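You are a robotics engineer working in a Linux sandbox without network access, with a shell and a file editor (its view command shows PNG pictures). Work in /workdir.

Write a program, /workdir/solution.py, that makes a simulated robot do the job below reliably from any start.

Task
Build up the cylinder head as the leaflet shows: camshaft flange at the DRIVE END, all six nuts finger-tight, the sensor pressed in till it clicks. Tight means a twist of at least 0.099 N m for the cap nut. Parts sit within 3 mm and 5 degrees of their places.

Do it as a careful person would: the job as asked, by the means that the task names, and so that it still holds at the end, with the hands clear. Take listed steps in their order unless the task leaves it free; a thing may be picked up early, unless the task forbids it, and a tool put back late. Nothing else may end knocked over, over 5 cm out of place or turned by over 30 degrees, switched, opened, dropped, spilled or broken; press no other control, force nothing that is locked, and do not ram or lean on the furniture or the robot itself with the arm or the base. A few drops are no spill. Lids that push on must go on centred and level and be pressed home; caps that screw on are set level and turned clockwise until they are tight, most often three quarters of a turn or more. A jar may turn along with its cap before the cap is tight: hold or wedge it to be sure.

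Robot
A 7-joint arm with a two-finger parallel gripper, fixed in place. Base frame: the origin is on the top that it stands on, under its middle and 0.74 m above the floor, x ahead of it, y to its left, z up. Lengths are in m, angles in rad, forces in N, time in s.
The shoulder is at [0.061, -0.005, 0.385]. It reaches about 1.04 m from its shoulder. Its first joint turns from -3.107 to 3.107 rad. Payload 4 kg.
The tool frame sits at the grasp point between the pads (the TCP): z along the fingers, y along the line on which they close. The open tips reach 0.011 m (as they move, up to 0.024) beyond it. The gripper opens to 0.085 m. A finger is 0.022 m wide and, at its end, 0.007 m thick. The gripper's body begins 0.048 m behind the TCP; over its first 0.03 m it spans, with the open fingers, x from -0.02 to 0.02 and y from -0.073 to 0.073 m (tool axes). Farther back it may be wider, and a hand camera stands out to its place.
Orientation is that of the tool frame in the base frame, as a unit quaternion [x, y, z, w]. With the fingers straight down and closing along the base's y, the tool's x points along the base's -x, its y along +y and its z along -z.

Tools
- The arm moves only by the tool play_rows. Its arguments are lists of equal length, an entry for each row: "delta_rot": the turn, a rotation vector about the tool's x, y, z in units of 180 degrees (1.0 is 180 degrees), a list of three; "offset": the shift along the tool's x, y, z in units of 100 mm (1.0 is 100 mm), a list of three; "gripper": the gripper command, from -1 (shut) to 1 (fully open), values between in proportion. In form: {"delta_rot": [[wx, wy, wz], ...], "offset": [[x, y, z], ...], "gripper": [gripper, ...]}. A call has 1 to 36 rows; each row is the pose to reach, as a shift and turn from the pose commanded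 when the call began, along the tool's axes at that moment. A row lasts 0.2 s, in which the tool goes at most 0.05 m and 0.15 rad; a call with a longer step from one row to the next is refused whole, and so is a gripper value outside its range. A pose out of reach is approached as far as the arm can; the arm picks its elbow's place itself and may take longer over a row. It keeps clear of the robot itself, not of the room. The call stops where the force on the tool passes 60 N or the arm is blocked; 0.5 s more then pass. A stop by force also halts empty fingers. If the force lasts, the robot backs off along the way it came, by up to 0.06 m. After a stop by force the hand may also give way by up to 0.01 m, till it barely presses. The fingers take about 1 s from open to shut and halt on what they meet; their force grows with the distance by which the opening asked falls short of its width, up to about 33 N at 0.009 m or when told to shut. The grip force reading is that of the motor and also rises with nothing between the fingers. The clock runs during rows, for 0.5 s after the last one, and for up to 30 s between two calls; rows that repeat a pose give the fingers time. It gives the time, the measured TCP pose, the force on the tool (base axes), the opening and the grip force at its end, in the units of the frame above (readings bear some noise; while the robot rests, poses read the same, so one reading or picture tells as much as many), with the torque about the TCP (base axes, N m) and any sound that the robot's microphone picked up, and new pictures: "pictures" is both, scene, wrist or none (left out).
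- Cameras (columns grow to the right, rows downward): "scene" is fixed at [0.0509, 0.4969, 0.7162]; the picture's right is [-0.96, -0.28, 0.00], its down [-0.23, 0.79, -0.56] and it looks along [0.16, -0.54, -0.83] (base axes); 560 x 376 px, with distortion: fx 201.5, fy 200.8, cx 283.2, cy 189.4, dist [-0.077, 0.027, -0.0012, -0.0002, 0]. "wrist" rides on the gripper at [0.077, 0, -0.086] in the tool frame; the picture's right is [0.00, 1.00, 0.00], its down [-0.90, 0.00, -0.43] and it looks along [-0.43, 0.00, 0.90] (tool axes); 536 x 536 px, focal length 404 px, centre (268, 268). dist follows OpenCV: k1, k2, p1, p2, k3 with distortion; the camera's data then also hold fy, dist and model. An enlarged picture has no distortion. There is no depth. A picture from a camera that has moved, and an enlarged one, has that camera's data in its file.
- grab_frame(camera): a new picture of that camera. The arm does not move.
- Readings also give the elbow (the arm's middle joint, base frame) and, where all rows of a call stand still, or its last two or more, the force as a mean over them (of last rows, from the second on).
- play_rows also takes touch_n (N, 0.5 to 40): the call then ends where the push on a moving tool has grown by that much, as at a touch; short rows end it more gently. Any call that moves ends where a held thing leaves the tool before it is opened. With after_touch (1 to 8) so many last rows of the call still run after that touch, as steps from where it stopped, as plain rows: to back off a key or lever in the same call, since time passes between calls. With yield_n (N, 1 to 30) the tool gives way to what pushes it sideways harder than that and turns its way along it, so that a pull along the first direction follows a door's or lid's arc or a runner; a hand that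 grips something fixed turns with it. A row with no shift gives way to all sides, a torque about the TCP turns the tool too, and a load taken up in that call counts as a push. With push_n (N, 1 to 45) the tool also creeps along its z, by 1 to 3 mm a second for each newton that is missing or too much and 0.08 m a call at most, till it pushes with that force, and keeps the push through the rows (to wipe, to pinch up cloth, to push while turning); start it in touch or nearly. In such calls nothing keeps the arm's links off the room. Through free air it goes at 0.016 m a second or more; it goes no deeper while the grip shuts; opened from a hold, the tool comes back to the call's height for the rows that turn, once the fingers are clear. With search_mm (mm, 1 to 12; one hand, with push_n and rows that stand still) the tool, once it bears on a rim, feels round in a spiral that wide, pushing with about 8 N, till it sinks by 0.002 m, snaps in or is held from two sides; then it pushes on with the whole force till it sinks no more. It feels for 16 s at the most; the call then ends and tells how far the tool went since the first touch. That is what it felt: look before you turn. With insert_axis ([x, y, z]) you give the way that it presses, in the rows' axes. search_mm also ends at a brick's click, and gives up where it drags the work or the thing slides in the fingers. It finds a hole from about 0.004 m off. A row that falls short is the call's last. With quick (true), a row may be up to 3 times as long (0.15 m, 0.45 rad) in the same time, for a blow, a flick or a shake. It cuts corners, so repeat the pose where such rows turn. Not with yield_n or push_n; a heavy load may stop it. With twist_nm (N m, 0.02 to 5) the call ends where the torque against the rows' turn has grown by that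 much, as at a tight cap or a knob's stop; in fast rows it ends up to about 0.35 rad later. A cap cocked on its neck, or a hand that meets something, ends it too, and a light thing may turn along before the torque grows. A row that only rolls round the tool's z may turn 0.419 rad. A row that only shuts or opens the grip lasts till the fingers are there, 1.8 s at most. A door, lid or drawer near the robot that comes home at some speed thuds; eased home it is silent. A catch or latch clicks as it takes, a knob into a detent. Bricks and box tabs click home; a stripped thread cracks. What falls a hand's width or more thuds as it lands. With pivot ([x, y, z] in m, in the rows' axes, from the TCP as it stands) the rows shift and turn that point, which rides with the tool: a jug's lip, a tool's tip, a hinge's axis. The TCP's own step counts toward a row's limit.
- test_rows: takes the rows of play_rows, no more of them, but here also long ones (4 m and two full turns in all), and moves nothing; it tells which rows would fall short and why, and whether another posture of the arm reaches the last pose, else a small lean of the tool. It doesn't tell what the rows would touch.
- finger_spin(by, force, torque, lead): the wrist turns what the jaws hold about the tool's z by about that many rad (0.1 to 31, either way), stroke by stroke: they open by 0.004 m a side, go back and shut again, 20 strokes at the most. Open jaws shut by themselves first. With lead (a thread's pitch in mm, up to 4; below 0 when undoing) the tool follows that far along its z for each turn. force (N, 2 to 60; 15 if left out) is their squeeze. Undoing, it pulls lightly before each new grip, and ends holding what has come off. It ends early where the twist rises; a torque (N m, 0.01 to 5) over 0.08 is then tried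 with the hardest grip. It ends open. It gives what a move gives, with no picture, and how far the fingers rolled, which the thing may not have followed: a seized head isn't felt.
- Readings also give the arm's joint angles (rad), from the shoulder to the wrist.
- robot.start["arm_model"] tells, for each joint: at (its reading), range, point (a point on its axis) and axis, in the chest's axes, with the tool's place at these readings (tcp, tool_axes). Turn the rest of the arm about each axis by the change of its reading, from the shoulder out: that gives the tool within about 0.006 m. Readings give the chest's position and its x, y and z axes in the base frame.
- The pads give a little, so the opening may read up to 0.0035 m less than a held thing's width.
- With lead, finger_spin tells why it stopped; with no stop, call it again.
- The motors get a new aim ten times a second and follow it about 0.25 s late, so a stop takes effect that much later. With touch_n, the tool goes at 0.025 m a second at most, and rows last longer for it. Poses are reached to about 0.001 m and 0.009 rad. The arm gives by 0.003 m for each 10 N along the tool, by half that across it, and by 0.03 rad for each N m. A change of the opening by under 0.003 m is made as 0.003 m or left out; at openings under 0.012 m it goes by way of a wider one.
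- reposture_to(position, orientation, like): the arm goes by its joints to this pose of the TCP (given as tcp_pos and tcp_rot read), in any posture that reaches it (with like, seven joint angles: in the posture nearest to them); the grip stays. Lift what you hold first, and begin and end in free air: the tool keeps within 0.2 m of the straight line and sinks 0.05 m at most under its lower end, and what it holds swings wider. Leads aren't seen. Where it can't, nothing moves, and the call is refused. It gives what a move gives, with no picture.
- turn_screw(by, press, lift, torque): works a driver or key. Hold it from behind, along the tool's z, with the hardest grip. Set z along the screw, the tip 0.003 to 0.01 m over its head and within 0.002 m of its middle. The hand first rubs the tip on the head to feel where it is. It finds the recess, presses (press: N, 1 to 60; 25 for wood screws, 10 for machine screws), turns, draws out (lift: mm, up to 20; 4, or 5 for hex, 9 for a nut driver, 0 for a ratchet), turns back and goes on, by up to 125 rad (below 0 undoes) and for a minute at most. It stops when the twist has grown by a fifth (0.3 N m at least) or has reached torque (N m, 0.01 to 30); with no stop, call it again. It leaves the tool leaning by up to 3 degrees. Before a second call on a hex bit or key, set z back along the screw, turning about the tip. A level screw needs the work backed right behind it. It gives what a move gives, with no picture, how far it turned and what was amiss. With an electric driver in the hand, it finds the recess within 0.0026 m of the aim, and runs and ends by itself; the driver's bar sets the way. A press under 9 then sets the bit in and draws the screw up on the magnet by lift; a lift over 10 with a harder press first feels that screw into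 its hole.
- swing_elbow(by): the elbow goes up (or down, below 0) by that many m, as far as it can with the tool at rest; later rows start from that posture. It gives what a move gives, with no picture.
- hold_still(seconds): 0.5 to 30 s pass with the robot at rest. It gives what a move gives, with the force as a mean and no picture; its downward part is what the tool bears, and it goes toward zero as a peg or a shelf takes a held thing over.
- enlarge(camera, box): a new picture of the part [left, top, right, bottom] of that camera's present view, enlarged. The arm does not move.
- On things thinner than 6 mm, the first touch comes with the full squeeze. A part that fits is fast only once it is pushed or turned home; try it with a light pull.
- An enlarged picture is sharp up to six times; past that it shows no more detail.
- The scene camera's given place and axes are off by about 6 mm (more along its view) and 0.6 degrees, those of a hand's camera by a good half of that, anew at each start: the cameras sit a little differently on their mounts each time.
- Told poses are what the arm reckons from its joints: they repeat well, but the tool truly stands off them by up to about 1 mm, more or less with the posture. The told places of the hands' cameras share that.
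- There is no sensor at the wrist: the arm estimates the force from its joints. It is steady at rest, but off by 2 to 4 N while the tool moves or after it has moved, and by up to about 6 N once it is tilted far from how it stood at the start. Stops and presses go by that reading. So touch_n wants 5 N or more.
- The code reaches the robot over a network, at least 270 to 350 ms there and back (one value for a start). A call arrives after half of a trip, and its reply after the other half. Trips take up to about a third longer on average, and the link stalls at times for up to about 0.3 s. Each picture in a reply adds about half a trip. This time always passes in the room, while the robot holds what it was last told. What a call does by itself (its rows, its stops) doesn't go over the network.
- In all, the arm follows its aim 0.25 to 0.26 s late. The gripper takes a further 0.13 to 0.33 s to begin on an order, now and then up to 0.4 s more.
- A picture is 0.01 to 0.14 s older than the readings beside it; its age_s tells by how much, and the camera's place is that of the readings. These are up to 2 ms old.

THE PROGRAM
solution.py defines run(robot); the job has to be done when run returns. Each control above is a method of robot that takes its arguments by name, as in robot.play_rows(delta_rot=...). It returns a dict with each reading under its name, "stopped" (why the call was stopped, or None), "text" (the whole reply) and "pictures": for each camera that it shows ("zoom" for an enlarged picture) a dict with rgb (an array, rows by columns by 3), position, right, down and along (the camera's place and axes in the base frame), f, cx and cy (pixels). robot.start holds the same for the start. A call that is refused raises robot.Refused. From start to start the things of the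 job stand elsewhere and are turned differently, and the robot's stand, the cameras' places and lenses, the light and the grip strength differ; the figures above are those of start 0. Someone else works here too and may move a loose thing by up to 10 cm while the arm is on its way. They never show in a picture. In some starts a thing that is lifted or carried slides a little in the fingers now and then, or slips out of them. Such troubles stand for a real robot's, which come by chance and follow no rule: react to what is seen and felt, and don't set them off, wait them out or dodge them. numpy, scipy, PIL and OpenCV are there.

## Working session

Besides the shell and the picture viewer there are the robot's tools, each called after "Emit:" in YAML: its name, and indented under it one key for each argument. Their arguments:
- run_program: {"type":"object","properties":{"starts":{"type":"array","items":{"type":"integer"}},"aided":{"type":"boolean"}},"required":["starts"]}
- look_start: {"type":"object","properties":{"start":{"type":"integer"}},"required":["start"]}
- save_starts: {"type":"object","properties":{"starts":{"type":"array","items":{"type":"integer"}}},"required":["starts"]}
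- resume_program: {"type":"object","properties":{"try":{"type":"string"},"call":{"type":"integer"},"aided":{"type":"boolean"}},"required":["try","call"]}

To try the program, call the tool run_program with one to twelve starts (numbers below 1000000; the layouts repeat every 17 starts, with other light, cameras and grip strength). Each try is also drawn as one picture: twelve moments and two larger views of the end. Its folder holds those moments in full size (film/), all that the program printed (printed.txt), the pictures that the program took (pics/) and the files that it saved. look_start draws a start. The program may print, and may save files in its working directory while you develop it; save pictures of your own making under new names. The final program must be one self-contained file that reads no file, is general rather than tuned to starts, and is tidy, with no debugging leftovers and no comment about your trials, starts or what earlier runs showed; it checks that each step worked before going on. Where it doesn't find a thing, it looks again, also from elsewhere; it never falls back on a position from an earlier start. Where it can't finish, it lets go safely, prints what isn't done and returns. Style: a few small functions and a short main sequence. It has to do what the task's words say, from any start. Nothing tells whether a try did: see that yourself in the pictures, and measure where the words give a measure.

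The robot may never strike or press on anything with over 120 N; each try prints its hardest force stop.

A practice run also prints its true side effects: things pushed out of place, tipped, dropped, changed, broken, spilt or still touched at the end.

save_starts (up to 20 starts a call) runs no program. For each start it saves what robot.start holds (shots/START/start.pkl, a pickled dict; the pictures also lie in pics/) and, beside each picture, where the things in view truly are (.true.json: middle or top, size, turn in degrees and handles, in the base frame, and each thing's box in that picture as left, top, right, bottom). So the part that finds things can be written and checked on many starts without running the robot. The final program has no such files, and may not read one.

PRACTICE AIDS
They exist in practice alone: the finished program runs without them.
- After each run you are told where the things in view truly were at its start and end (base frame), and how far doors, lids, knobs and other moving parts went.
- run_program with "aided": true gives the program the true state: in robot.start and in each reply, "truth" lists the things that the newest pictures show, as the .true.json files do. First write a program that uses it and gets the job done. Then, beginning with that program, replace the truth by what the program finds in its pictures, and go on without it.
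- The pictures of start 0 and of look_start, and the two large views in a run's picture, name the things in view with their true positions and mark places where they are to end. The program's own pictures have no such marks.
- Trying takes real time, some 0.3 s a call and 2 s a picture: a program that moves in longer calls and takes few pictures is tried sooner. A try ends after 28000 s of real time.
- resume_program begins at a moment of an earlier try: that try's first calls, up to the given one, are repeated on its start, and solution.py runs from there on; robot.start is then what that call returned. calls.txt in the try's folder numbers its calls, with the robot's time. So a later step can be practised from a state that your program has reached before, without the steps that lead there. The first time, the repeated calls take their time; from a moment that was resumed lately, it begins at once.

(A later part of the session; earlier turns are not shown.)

View /workdir/dev/a.png

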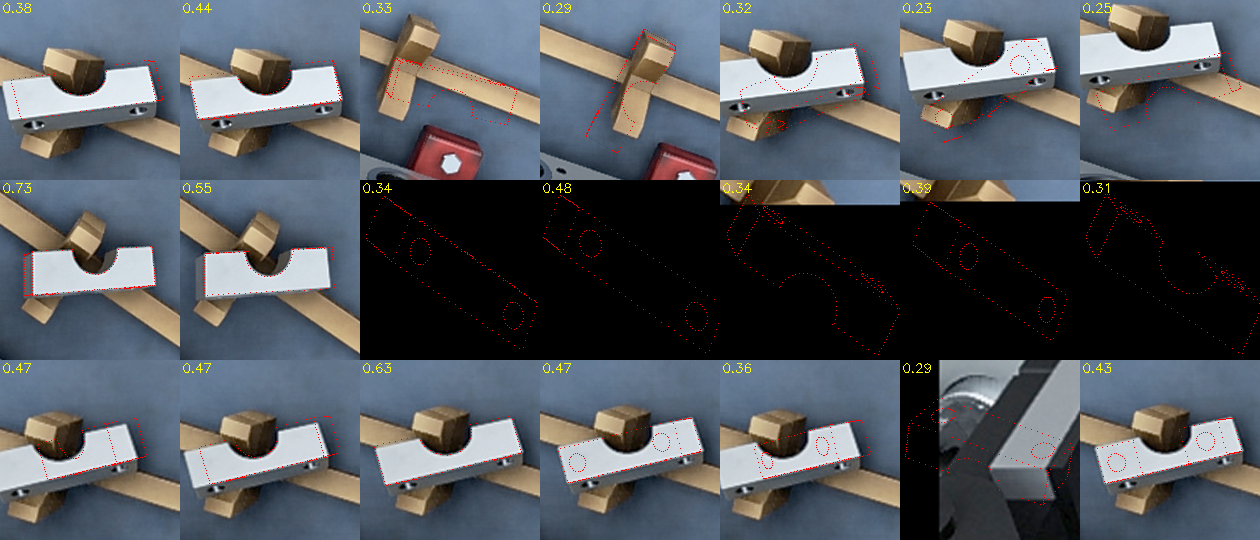

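```bash
cd /workdir && ls dev dev/src && wc -l dev/src/* && cat dev/src/00_head.py dev/src/05_shapes.py dev/src/10_view.py
```

```text
dev:
a.png
b.png
base0.py
build.sh
c.sh
crop.py
d5.npy
db.pkl
debug.py
e1.py
e2.py
e3.py
e4.py
e5.py
e6.py
ed.py
found0.pkl
found1.pkl
found10.pkl
found11.pkl
found12.pkl
found13.pkl
found14.pkl
found15.pkl
found16.pkl
found2.pkl
found3.pkl
found4.pkl
found5.pkl
found6.pkl
found7.pkl
found8.pkl
found9.pkl
geo.py
kin0.py
lib.py
mont.py
none.py
o.sh
quiet.py
sheet.py
sheet0.png
sheet1.png
show.py
skip.py
src
src_027
src_030
src_old1
sum.sh
t.py
t2.py
t3.py
tp.py
x0.py
x1.py
x2.py

dev/src:
00_head.py
05_shapes.py
10_view.py
15_find.py
20_arm.py
30_bench.py
40_plan.py
50_handle.py
55_finish.py
60_job.py
  174 dev/src/00_head.py
  251 dev/src/05_shapes.py
  143 dev/src/10_view.py
  222 dev/src/15_find.py
  166 dev/src/20_arm.py
  177 dev/src/30_bench.py
  192 dev/src/40_plan.py
  156 dev/src/50_handle.py
   99 dev/src/55_finish.py
  118 dev/src/60_job.py
 1698 total
"""Build up the cylinder head: tappets, camshaft, bearing caps, nuts, sensor."""
import itertools
from collections import Counter
from contextlib import contextmanager, suppress
from dataclasses import dataclass, field, replace

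import cv2
import numpy as np
from scipy.optimize import least_squares
from scipy.spatial.transform import Rotation

# The head's frame: x runs from the drive end to the sensor end, z = 0 is the bench.
DECK_Z, SADDLE_Z, STUD_Z = 0.095, 0.131, 0.165
BOLT_HOLES = np.array([[x, y, DECK_Z] for x in (-0.165, -0.094, 0, 0.094, 0.165) for y in (-0.048, 0.048)])
BORES_X = (-0.148, -0.112, -0.076, -0.040, 0.040, 0.076, 0.112, 0.148)
SADDLES_X = (0.0, -0.188, 0.188)
STUD_Y = 0.026
SENSOR_BORE = (0.130, 0.046)
NUT_TIGHT_Z = 0.1593
LEAD = 0.00125 / (2 * np.pi)

UPPER_ARM, FOREARM, HAND_LENGTH = 0.4208, 0.3143, 0.3095
CAMERA_AT, CAMERA_NOSE = np.array([[0.077, 0.0, -0.086], [0.096, 0.0, -0.076]])
CAMERA_PITCH = 0.4445
MAP_PIXEL = 0.0013
ROUGH_DOUBT = np.array([0.003, 0.003, 0.003, 0.05, 0.05, 0.1])
HELD_DOUBT = np.array([0.001, 0.0003, 0.002, 0.01, 0.05, 0.01])
SEATED_DOUBT = np.array([0.0002, 0.0002, 0.003, 0.02, 0.02, 0.05])
HEAD_DOUBT = np.array([0.0007, 0.0007, 0.0007, 0.0002, 0.0002, 0.001])
HOVER = 0.055
X, Y, Z = np.eye(3)
RANDOM = np.random.default_rng(0)


class Mishap(Exception):
    """Something went wrong that another try may mend."""


class Loose(Mishap):
    """A part has to be taken again."""


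class Lost(Loose):
    """A part has to be looked for; `thing` is how it was last known."""

    def __init__(self, text, thing):
        super().__init__(text)
        self.thing = thing


class Failed(Exception):
    """A step could not be done."""


# ---------------------------------------------------------------- geometry

def turn(vector):
    return Rotation.from_rotvec(vector).as_matrix()


def turn_vector(rot):
    return Rotation.from_matrix(rot).as_rotvec()


def wrap(angle):
    return (angle + np.pi) % (2 * np.pi) - np.pi


def unit(v):
    return v / np.maximum(np.linalg.norm(v, axis=-1, keepdims=True), 1e-12)


def heading(v):
    return np.arctan2(v[1], v[0])


def angle_between(a, b):
    return np.arccos(np.clip(a @ b, -1, 1))


def shortest_turn(a, b):
    return turn(unit(np.cross(a, b + 1e-9)) * angle_between(a, b))


def level(angle):
    return np.array([np.cos(angle), np.sin(angle), 0.0])


class Pose:
    """A rigid placement; `a @ b` chains two of them and `a(points)` moves points."""

    def __init__(self, pos=(0, 0, 0), rot=np.eye(3)):
        self.pos, self.rot = np.array(pos, float), np.array(rot, float)

    def __call__(self, points):
        return np.asarray(points) @ self.rot.T + self.pos

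    def __matmul__(self, other):
        return Pose(self(other.pos), self.rot @ other.rot)

    def carry(self, items):
        """Move boxes or edges, which are arrays of one point and three vectors each."""
        moved = items @ self.rot.T
        moved[:, 0] += self.pos
        return moved

    def inverse(self):
        return Pose(-self.pos @ self.rot, self.rot.T)

    def shifted(self, shift):
        return Pose(self.pos + shift, self.rot)

    def raised(self, height):
        return self.shifted(Z * height)

    def at_height(self, z):
        return Pose([*self.pos[:2], z], self.rot)

    def nudged(self, step):
        """Shifted by step[:3] and turned by step[3:], both in the outer frame."""
        return Pose(self.pos + step[:3], turn(step[3:]) @ self.rot)


def pointing_down(yaw, lean=0.0):
    """Tool axes with the camera towards `yaw`; a positive lean swings the fingers that way too."""
    return turn(Z * yaw) @ np.diag([1.0, -1.0, -1.0]) @ turn(Y * lean)


def spun(angle):
    return Pose(rot=turn(Z * angle))


def boxes(*ranges):
    """Boxes (middle and three half edges) from their x, y and z ranges in mm."""
    ranges = np.array(ranges, float).reshape(-1, 3, 2) / 1000
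    return np.concatenate([ranges.mean(axis=2)[:, None], np.ptp(ranges, axis=2)[:, None] / 2 * np.eye(3)], axis=1)


def box_gaps(a, b):
    """The gap between the boxes of each pair; below zero where they overlap."""
    sides_a, sides_b = unit(a[:, 1:]), unit(b[:, 1:])
    across = np.cross(sides_a[:, :, None], sides_b[:, None]).reshape(-1, 9, 3)
    axes = np.concatenate([sides_a, sides_b, unit(across + 1e-9)], axis=1)
    spans = np.abs(axes @ np.concatenate([a[:, :1] - b[:, :1], a[:, 1:], b[:, 1:]], axis=1).transpose(0, 2, 1))
    return (spans[..., 0] - spans[..., 1:].sum(axis=2)).max(axis=1)


def clearances(poses, moving, obstacles, far=0.02):
    """The gaps, up to `far`, by pose, moving box and obstacle."""
    placed = np.array([pose.carry(moving) for pose in poses])
    reaches = np.abs(placed[:, :, 1:]).sum(axis=2) + far
    near = np.ones((*placed.shape[:2], len(obstacles)), bool)
    for axis, extents in enumerate(np.abs(obstacles[:, 1:]).sum(axis=1).T):
        near &= np.abs(placed[:, :, :1, axis] - obstacles[:, 0, axis]) < reaches[:, :, axis, None] + extents
    i, j, k = np.nonzero(near)
    gaps = np.full(near.shape, far)
    gaps[i, j, k] = np.minimum(box_gaps(placed[i, j], obstacles[k]), far)
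    return gaps


def hidden(eye, points, obstacles):
    """Which of the points are behind or inside an obstacle, as seen from `eye`."""
    blocked, middle = np.zeros(len(points), bool), points.sum(axis=0) / max(len(points), 1)
    aside = np.linalg.norm(np.cross(obstacles[:, 0] - eye, unit(middle - eye)), axis=1)
    spread = np.linalg.norm(points - middle, axis=1).max(initial=0)
    for box in obstacles[aside < spread + np.linalg.norm(obstacles[:, 1:], axis=(1, 2))]:
        to_cube = np.linalg.inv(box[1:])
        start, way = (eye - box[0]) @ to_cube, (points - eye) @ to_cube + 1e-12
        low, high = (-1 - start) / way, (1 - start) / way
        enters, leaves = np.minimum(low, high).max(axis=1), np.maximum(low, high).min(axis=1)
        blocked |= (enters < np.minimum(leaves, 0.995)) & (leaves > 0)
    return blocked


# ---------------------------------------------------------------- shapes (in mm)

def polygon(sides):
    angles = (np.arange(sides) + 0.5) * 2 * np.pi / sides
    return np.c_[np.cos(angles), np.sin(angles)]


def line(start, way, facings, spacing=0.003):
    """Samples of an edge: point, direction, and two normals that must both face the camera for it to show."""
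    count = int(np.ceil(np.linalg.norm(way) / spacing))
    return [[start + way * (i + 0.5) / count, unit(way), a, b] for i in range(count) for a, b in facings]


def lathe(profile, corners=polygon(24), spacing=0.003):
    """The edges of a solid whose cross-section `corners` is scaled by the (radius, z) profile."""
    grid = np.array([[[r * x, r * y, z] for x, y in corners] for r, z in profile]) / 1000
    around, up = np.roll(grid, -1, axis=1) - grid, np.diff(grid, axis=0)
    faces = unit(np.cross(around[:-1] + around[1:], up))
    edges = []
    for j, i in np.ndindex(faces.shape[:2]):
        face, beside, below = faces[j, i], faces[j, i - 1], faces[j - 1, i]
        if j > 0:
            hollow = below @ up[j, i] > 1e-6
            edges += line(grid[j, i], around[j, i], [(below, face)] if hollow else [(face, face), (-face, below)], spacing)
        if abs(face[2]) < 0.5:
            edges += line(grid[j, i], up[j, i], [(face, face if len(corners) < 8 else -beside), (-face, beside)], spacing / 2)
    return np.array(edges)


def block(half_x, half_y, low, high, spacing=0.003):
    return lathe([(0, low), (1, low), (1, high), (0, high)], np.sign(polygon(4)) * [half_x, half_y], spacing)


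def ring(radius, at, rot=np.eye(3)):
    """A circle on a flat face."""
    return Pose(np.array(at) / 1000, rot).carry(lathe([(radius + 1, 0), (radius, 0), (0, 0)]))


def marks(points, normal, other=None):
    """Points of a surface in the form of edges."""
    return [[np.array(point) / 1000, Z, normal, normal if other is None else other] for point in points]


def band(radius, heights, mirrored=None):
    """Marks round a cylinder's wall; with `mirrored`, they show only where the wall mirrors that side of the room."""
    return np.concatenate([marks([radius * out + z * Z for z in heights], out,
                                 None if mirrored is None else 2 * (out @ mirrored) * out - mirrored)
                           for out in np.pad(polygon(24), ((0, 0), (0, 1)))])


def cap_edges():
    edges = [block(9.7, 35.7, -11, 10.6)]
    edges += [ring(5, (0, y, 11 * side), turn(Y * np.arccos(side))) for y in (-26, 26) for side in (1, -1)]
    edges += [ring(13.6, (10 * side, 0, -11), turn(Y * side * np.pi / 2)) for side in (1, -1)]
    edges += [line(np.array([-0.01, y, -0.011]), X * 0.02, [(-Z, -Z)]) for y in (-0.0136, 0.0136)]
    edges = np.concatenate(edges)
    return edges[(edges[:, 0, 2] > -0.0111) & (np.hypot(edges[:, 0, 1], edges[:, 0, 2] + 0.011) > 0.0133)]


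def patches(z, *groups):
    """Points of a top view with weights for its tones. A group is the weights and some areas (x0, x1, y0, y1)."""
    marks = []
    for weights, areas in groups:
        points = [(x, y, z) for x0, x1, y0, y1 in areas for x in np.arange(x0 + 0.5, x1) for y in np.arange(y0 + 0.5, y1)]
        marks.append(np.c_[np.array(points) / 1000, np.tile(weights / len(points), (len(points), 1))])
    return np.concatenate(marks)


LIGHT, GREEN, WARM = np.eye(3)
BLACK_TONE = 3.8
GREEN_RING, STEEL, BLACK = band(8.5, [-13.2]), band(8, [-21, -19, -17, -10, -8.5]), band(9.5, range(0, 21, 4))
SHINE = band(15.5, [-11, -8, -5, 5, 8, 11], -X)
ROUND_SHINE = np.array(marks([*itertools.product([0], (-19, -17, 17, 19), (-9, -3, 3, 9)),
                              *itertools.product([-10], (-9, -3, 3, 9), (-17, -15.5, 15.5, 17))], -X))
CAMSHAFT_BANDS = sorted([(1000 * x - 7, 1000 * x + 7, 16) for x in BORES_X] + [
    (-10.3, 10.3, 13), (177.7, 198.3, 13), (-204, -199.5, 17), (-176.5, -172, 17), (-229.5, -219.5, 20.5)])


def camshaft_paint():
    gaps = [(a[1], b[0]) for a, b in zip(CAMSHAFT_BANDS, CAMSHAFT_BANDS[1:]) if not -200 < a[1] < -190]
    return patches(44, (LIGHT, [(a, b, -6, 6) for a, b, _ in CAMSHAFT_BANDS] + [(-199, -177, -6, 6)]),
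                   (-LIGHT, [(a, b, -6, 6) for a, b in gaps]))


def sensor_paint():
    return patches(17, (0.6 * LIGHT, [(-22, -8, -6, 6)]), (GREEN, [(-16, -10, -6, 6)]), (-0.7 * LIGHT, [(-6, 22, -10, 10)]),
                   (-0.3 * LIGHT, [(-30, -25, -9, 9), (-24, -8, 10, 15), (-24, -8, -15, -10)]),
                   (0.4 * LIGHT, [(0, 28, 13, 18), (0, 28, -18, -13), (26, 31, -13, 13)]))


def rest_paint():
    def pairs(*xs):
        return [(x - 8, x + 8, y - 5, y + 5) for x in xs for y in (-23, 23)]

    return patches(36, (WARM, pairs(-94, 94)), (-WARM, pairs(-124, -64, 64, 124)))


def leaflet_paint():
    return patches(0, (0.8 * LIGHT, [(-210, 210, 1, 9)]), (-0.8 * LIGHT, [(-210, 210, -16, -8)]),
                   (0.2 * LIGHT, [(-205, -180, 1, 15), (180, 205, 1, 15)]),
                   (-0.2 * LIGHT, [(-245, -220, 1, 15), (220, 245, 1, 15)]))


def camshaft_edges():
    profile = [(0, -229.5)] + [point for a, b, r in CAMSHAFT_BANDS for point in ((10.5, a), (r, a), (r, b), (10.5, b))]
    edges = lathe(profile, polygon(16), 0.007)
    radii = np.hypot(edges[:, 0, 0], edges[:, 0, 1])
    keep = np.where(np.abs(edges[:, 1, 2]) > 0.5, np.abs(radii - 0.016) > 0.0005, radii > 0.011)
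    return edges[keep]


def hand_boxes(width):
    """The hand's bulk in the tool frame at this opening."""
    half, tip = 500 * width, 1000 * tip_reach(width)
    fingers = [((-11, 11), (side * half, side * (half + thick)), (tip - back, tip - front))
               for side in (1, -1) for thick, front, back in ((7.5, 0, 8), (14, 8, 42))]
    links = [((-deep, deep), (side * half, side * (half + 32)), (-48, tip - front))
             for side in (1, -1) for deep, front in ((14, 42), (20, 50))]
    return boxes(*fingers, *links, ((-20, 20), (38, 75), (-100, -35)), ((-20, 20), (-75, -38), (-100, -35)),
                 ((-20, 20), (-38, 38), (-75, -48)), ((-38, 38), (-20, 20), (-170, -75)), ((-32, 32), (-36, 36), (-170, -75)),
                 ((-55, -33), (-18, 18), (-115, -72)), ((-47, 47), (-47, 47), (-350, -170)),
                 ((0, 85), (-45, 45), (-170, -125)), ((38, 96), (-22, 22), (-125, -76)))


def tip_reach(width):
    """How far the fingertips stand beyond the TCP at this opening."""
    return np.sqrt(0.0571 ** 2 - (width / 2 - 0.0049) ** 2) - 0.0324


def round_solid(radius, low, high):
    """Three crossed boxes that stand for a cylinder."""
    box = boxes(((-radius, radius), (-0.45 * radius, 0.45 * radius), (low, high)))
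    return np.concatenate([spun(angle).carry(box) for angle in np.arange(3) * np.pi / 3])


def grips_round(count, width, z=0, start=0.0, cost=0):
    """Grips from all round the z axis; a grip is a closing axis, a width, the point between the pads and a cost."""
    return [(level(start + 2 * np.pi * i / count), width / 1000, Z * z / 1000, cost) for i in range(count)]


def grips_along(axis, width, point=(0, 0, 0), cost=0):
    return [(side * axis, width / 1000, np.array(point) / 1000, cost) for side in (1, -1)]


@dataclass(eq=False)
class Kind:
    """A kind of thing. Its dicts go by the quarter turns that it is tipped from having its z up."""
    name: str
    edges: np.ndarray
    solid: np.ndarray
    heights: dict                               # of its origin above what it rests on
    yaw_span: float = 0.0                       # of the turns about z that look different
    paint: dict = field(default_factory=dict)   # for things that show patches better than edges
    least_score: float = 0.4                    # from which on the pictures bear it out
    held_score: float = 0.48                    # the same, beyond doubt, between the fingers
    grips: list = ()
    tips: dict = None                           # height of the fingertips above a grip's point
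    turns: int = 24                             # ways round in which it goes into its place
    entry: float = 0.016                        # how far above its place it first meets the head
    slack: float = 0.006                        # how far above its place it may be let go
    slant: float = 0.0                          # how far its z dips when it lies on its side

    def resting(self, quarters):
        return Pose(Z * self.heights[quarters], turn(Y * (quarters * np.pi / 2 + self.slant * (quarters == 1))))


TAPPET = Kind(
    "tappet", lathe([(0, -13), (14.5, -13), (15.5, -12), (15.5, -2.5), (15.5, 1.5), (15.5, 12), (14.5, 13), (12, 13), (0, 13)]),
    round_solid(15, -13, 13), {0: 0.013, 1: 0.0155, 2: 0.013},
    grips=grips_round(24, 31) + grips_along(Z, 26), tips={0: 0.004, 1: -0.007, 2: -0.002})
CAMSHAFT = Kind(
    "camshaft", camshaft_edges(),
    np.concatenate([round_solid(*part) for part in ((10, -219, 204), (20, -230, -219), (17, -204, -172),
                                                    (22, -155, -33), (22, 33, 155))]),
    {1: 0.028}, paint={1: camshaft_paint()}, least_score=0.22, held_score=0.3,
    grips=grips_round(48, 21, -22), tips={1: -0.012}, turns=48, entry=0.046, slack=0.003)
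CAP = Kind(
    "bearing cap", cap_edges(), boxes(((-10, 10), (-36, 36), (-11, 11))), {0: 0.011, 1: 0.010, 2: 0.011}, np.pi,
    grips=grips_along(Y, 72) + grips_along(X, 20, cost=1) + grips_along(Z, 22, (0, 20, 0)) + grips_along(Z, 22, (0, -20, 0))
    + grips_along(X, 20, (0, 18, 0), 2) + grips_along(X, 20, (0, -18, 0), 2),
    tips={0: -0.001, 1: -0.005, 2: -0.003}, turns=2, entry=0.034, slack=0.008)
NUT = Kind(
    "nut", np.concatenate([lathe([(0, -6), (7.5, -6), (7.5, 6), (0, 6)], polygon(6), 0.002),
                           ring(4.3, (0, 0, 6)), ring(4.3, (0, 0, -6), turn(Y * np.pi))]),
    boxes(((-6.5, 6.5), (-7, 7), (-6, 6))), {0: 0.006, 1: 0.0065}, np.pi / 3,
    grips=grips_round(6, 13) + grips_along(Z, 12) + grips_along(Y, 15, cost=12), tips={0: -0.002, 1: -0.0035},
    entry=0.004, slack=0.0015)
SENSOR = Kind(
    "sensor", lathe([(0, -23), (7, -23), (8, -22), (8, -14.1), (8.5, -14), (8.5, -12.4), (8, -12.3), (8, -7),
                     (11.5, -7), (11.5, -3), (9.5, -3), (9.5, 21.5), (8, 23), (0, 23)]),
    round_solid(9.5, -23, 23), {0: 0.023, 1: 0.011}, paint={1: sensor_paint()}, least_score=0.22, held_score=0.22,
    grips=grips_round(24, 19, 12) + grips_along(Z, 46), tips={0: -0.006, 1: -0.006}, slack=0.010, slant=0.082)
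REST = Kind(
    "camshaft rest", np.concatenate([Pose([x, y, 0]).carry(block(8, 4.5, 0, 38))
                                     for x in (-0.094, 0.094) for y in (-0.0235, 0.0235)]),
    boxes(((-200, 200), (-8, 8), (0, 8)), *[((x - 8, x + 8), (-28, 28), (0, 38)) for x in (-94, 94)]), {0: 0.0}, np.pi,
    {0: rest_paint()}, 0.2)
STAND = Kind(
    "sensor stand", np.concatenate([lathe([(0, -9), (18, -9), (18, 9), (0, 9)]), ring(8.5, (0, 0, 9))]),
    round_solid(18, -9, 9), {0: 0.009})
LEAFLET = Kind(
    "leaflet", np.array(line(-0.21 * X, 0.42 * X, [(Z, Z)], 0.01)),
    Pose(rot=turn(-X * 0.475)).carry(boxes(((-225, 225), (-5, 100), (0, 300)))), {0: 0.0}, np.pi / 2,
    {0: leaflet_paint()})
HEAD = Kind(
    "cylinder head", np.concatenate([ring(6.7, 1000 * hole) for hole in BOLT_HOLES]),
    boxes(((-214, 214), (-68.5, 68.5), (0, 94)),
          *[((-214, 214), (61 * s, 68.5 * s), (95, 101)) for s in (1, -1)],
          *[((207 * s, 214 * s), (-68, 68), (95, 101)) for s in (1, -1)],
          *[((x - 20, x + 20), (-93, 93), (0, 15)) for x in (-165, 165)],
          *[((x - 8, x + 8), (-90, 90), (15, 21)) for x in (-165, 165)],
          *[((x - 10, x + 10), (-36, 36), (95, 131)) for x in (-188, 0, 188)],
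          *[((x - 4, x + 4), (y - 4, y + 4), (131, 165)) for x in (-188, 0, 188) for y in (-26, 26)]), {0: 0.0})
NOTHING = np.zeros((0, 4, 3))
UNDER_FLANGE = boxes(((-231, -214), (-21, 21), (30, 131)))
ROBOT_PLATE = boxes(((-120, 120), (-140, 220), (0, 100)))
ROBOT_COLUMNS = boxes(((0, 120), (-60, 60), (100, 450)), ((-85, -35), (145, 195), (100, 900)))
BENCH_TOP = boxes(((-2000, 2000), (-2000, 2000), (-100, -2)))
LOW_CLUTTER = boxes(((-2000, 2000), (-2000, 2000), (-100, 30)))


@dataclass(eq=False)
class Thing:
    kind: Kind
    pose: Pose
    score: float = 0.0

    @property
    def solid(self):
        return self.pose.carry(self.kind.solid)

    @property
    def upward(self):
        """The direction in it that points up once it has settled on a level top."""
        axis = max([side * axis for axis in self.pose.rot.T for side in (1, -1)], key=lambda axis: axis[2])
        return unit(axis - self.kind.slant * (self.quarters == 1) * self.pose.rot[:, 2])

    @property
    def quarters(self):
        """How far it is tipped: 0 (upright), 1 (on its side) or 2 (upside down)."""
        return min(self.kind.heights, key=lambda q: abs(angle_between(self.pose.rot[:, 2], Z) - q * np.pi / 2))

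    @property
    def fallen(self):
        return self.quarters == 1 and 0 in self.kind.heights

    @property
    def plausible(self):
        return self.score > self.kind.least_score


# ---------------------------------------------------------------- pictures

class View:
    """A picture of the hand camera; `mount` corrects the camera's told place and axes."""

    def __init__(self, picture, tool, width, mount):
        self.rgb = picture["rgb"]
        self.grey = self.rgb.mean(axis=2, dtype=np.float32)
        self.field, self.tones = edge_field(self.rgb), tones(self.rgb)
        self.fingers = tool.carry(hand_boxes(width)[:-1])
        axes = np.array([picture[k] for k in ("right", "down", "along")]).T
        self.told = Pose(picture["position"], Rotation.from_matrix(axes).as_matrix())
        self.f, self.centre = picture["f"], np.array([picture["cx"], picture["cy"]]) - 0.5
        self.correct(mount)

    def correct(self, mount):
        self.camera = self.told @ Pose().nudged(mount)

    def project(self, points):
        local = (np.asarray(points) - self.camera.pos) @ self.camera.rot
        return local[..., :2] / np.maximum(local[..., 2:], 1e-3) * self.f + self.centre

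    def on_plane(self, pixels, z):
        flat = (np.asarray(pixels) - self.centre) / self.f
        rays = np.concatenate([flat, np.ones_like(flat[..., :1])], axis=-1) @ self.camera.rot.T
        return self.camera.pos + rays * (z - self.camera.pos[2]) / np.minimum(rays[..., 2:], -1e-3)

    def sample(self, image, pixels):
        """The image's values at a two-dimensional array of pixels."""
        pixels = pixels.astype(np.float32)
        return cv2.remap(image, pixels[..., 0], pixels[..., 1], cv2.INTER_LINEAR, borderMode=cv2.BORDER_REPLICATE)

    def from_above(self, corner, pixel, size):
        """The picture spread on the plane of `corner`, at so many metres a pixel."""
        local = self.camera.inverse() @ corner
        lens = np.array([[self.f, 0, self.centre[0]], [0, self.f, self.centre[1]], [0, 0, 1]])
        rgb = cv2.GaussianBlur(self.rgb, (0, 0), 0.3 * pixel * self.f / abs(self.camera.pos[2] - corner.pos[2]))
        return cv2.warpPerspective(rgb, lens @ np.c_[local.rot[:, :2] * pixel, local.pos], size,
                                   flags=cv2.INTER_LINEAR | cv2.WARP_INVERSE_MAP, borderMode=cv2.BORDER_REPLICATE)

    def inside(self, pixels, border=4):
        return ((pixels > border) & (pixels < np.array(self.grey.shape[::-1]) - 1 - border)).all(axis=-1)


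def edge_field(rgb):
    """For each pixel a vector that is near 1 long on an edge and points along twice the angle of its normal."""
    image = cv2.GaussianBlur(rgb.astype(np.float32), (0, 0), 0.7)
    gx, gy = cv2.Sobel(image, -1, 1, 0) / 8, cv2.Sobel(image, -1, 0, 1) / 8
    field = np.dstack([(gx * gx - gy * gy).mean(axis=2), (2 * gx * gy).mean(axis=2)])
    return field / (cv2.dilate(np.hypot(field[..., 0], field[..., 1]), np.ones((3, 3))) + 6)[..., None]


def tones(rgb):
    """How light (logarithmic), green and warm each pixel is."""
    red, green, blue = rgb.astype(np.float32).transpose(2, 0, 1)
    greener = (green - np.maximum(red, blue)).clip(0)
    return np.dstack([np.log(((red + green + blue) / 3).clip(0, 200) + 10),
                      (greener - cv2.blur(greener, (9, 9))).clip(0, 8) / 4, (red - blue) / (red + blue + 20)])


def doubled(normals):
    return np.c_[normals[:, 0] ** 2 - normals[:, 1] ** 2, 2 * normals[:, 0] * normals[:, 1]]


def grown(mask, pixels):
    return cv2.dilate(mask.astype(np.uint8), cv2.getStructuringElement(cv2.MORPH_ELLIPSE, (2 * pixels + 1,) * 2)) > 0


def bolt_hole_pixels(view):
    """Middles of the round black spots that have the size of a bolt hole and bright metal all round."""
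    grey = cv2.GaussianBlur(view.grey, (0, 0), 0.7)
    bright = cv2.morphologyEx(grey, cv2.MORPH_CLOSE, np.ones((41, 41)))
    count, labels, stats, middles = cv2.connectedComponentsWithStats((grey < 0.4 * bright).astype(np.uint8))
    found = []
    for i in range(1, count):
        x, y, w, h, area = stats[i]
        if not 40 < area < 2500 or not view.inside(np.array([[x, y], [x + w, y + h]]), 6).all():
            continue
        window = np.s_[y - 6:y + h + 6, x - 6:x + w + 6]
        spot = labels[window] == i
        outline = view.on_plane(np.argwhere(spot & grown(~spot, 1))[:, ::-1] + [x - 6, y - 6], DECK_Z)
        radii = np.linalg.norm(outline - view.on_plane(middles[i], DECK_Z), axis=1)
        around = grey[window][grown(spot, 4) & ~grown(spot, 2)]
        metal = np.median(around)
        if 0.005 < radii.mean() < 0.0075 and radii.std() < 0.0006 and metal > 70 and around.min() > 0.6 * metal:
            weight = np.clip((0.8 * metal - grey[window]) / (0.5 * metal), 0, 1) * grown(spot, 2)
            rows, columns = np.mgrid[window]
            found.append([np.average(columns, weights=weight), np.average(rows, weights=weight)])
    return np.array(found).reshape(-1, 2)


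def match_bolt_holes(views):
    """The head's rough pose (up to a half turn) that explains most black spots, or None."""
    spots = np.vstack([view.on_plane(bolt_hole_pixels(view), DECK_Z) for view in views])
    best, best_score = None, 5.0
    for a, b in itertools.combinations(spots, 2):
        for p, q in itertools.permutations(BOLT_HOLES, 2):
            if abs(np.linalg.norm(a - b) - np.linalg.norm(p - q)) > 0.006 or p[1] > 0:
                continue
            rot = turn(Z * (heading(a - b) - heading(p - q)))
            head = Pose((a + b) / 2 - rot @ (p + q) / 2, rot)
            gaps = np.linalg.norm(head(BOLT_HOLES)[:, None] - spots, axis=2).min(axis=1)
            score = np.clip(1 - (gaps / 0.012) ** 2, 0, 1).sum()
            if score > best_score:
                best, best_score = head, score
    return best


def calibrate(views, head):
    """Fit the head's pose and the camera's mount to the bolt holes."""
    matches = []
    for view in views:
        pixels = bolt_hole_pixels(view)
        gaps = np.linalg.norm(view.on_plane(pixels, DECK_Z)[:, None] - head(BOLT_HOLES), axis=2)
        near = gaps.min(axis=1) < 0.015
        matches.append((view, pixels[near], BOLT_HOLES[gaps.argmin(axis=1)[near]]))

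    def moved(x):
        return head.nudged(np.r_[x[6:9], 0, 0, x[9]])

    def misfit(x):
        for view in views:
            view.correct(x[:6])
        errors = [(view.project(moved(x)(holes)) - pixels).ravel() for view, pixels, holes in matches]
        return np.concatenate(errors + [x[:6] / 0.03, [moved(x).pos[2] / 0.0005]])

    fit = least_squares(misfit, np.zeros(10), x_scale=0.001, loss="soft_l1", f_scale=0.5)
    misfit(fit.x)
    return moved(fit.x), fit.x[:6]


def sensor_end_forward(views, head):
    """Of the head's two possible poses, the one that has the word SENSOR where it belongs."""
    patch = np.stack(np.meshgrid(np.linspace(0.115, 0.145, 40), np.linspace(0.024, 0.028, 5), [DECK_Z]), -1)[:, :, 0]

    def lettering(pose):
        pixels = [(view, view.project(pose(patch))) for view in views]
        values = [view.sample(view.grey, p) for view, p in pixels if view.inside(p).all()]
        return np.median([np.median(np.abs(np.diff(v))) / v.mean() for v in values if v.mean() > 60] or [0])

    return max(head, head @ Pose(rot=turn(Z * np.pi)), key=lettering)
```

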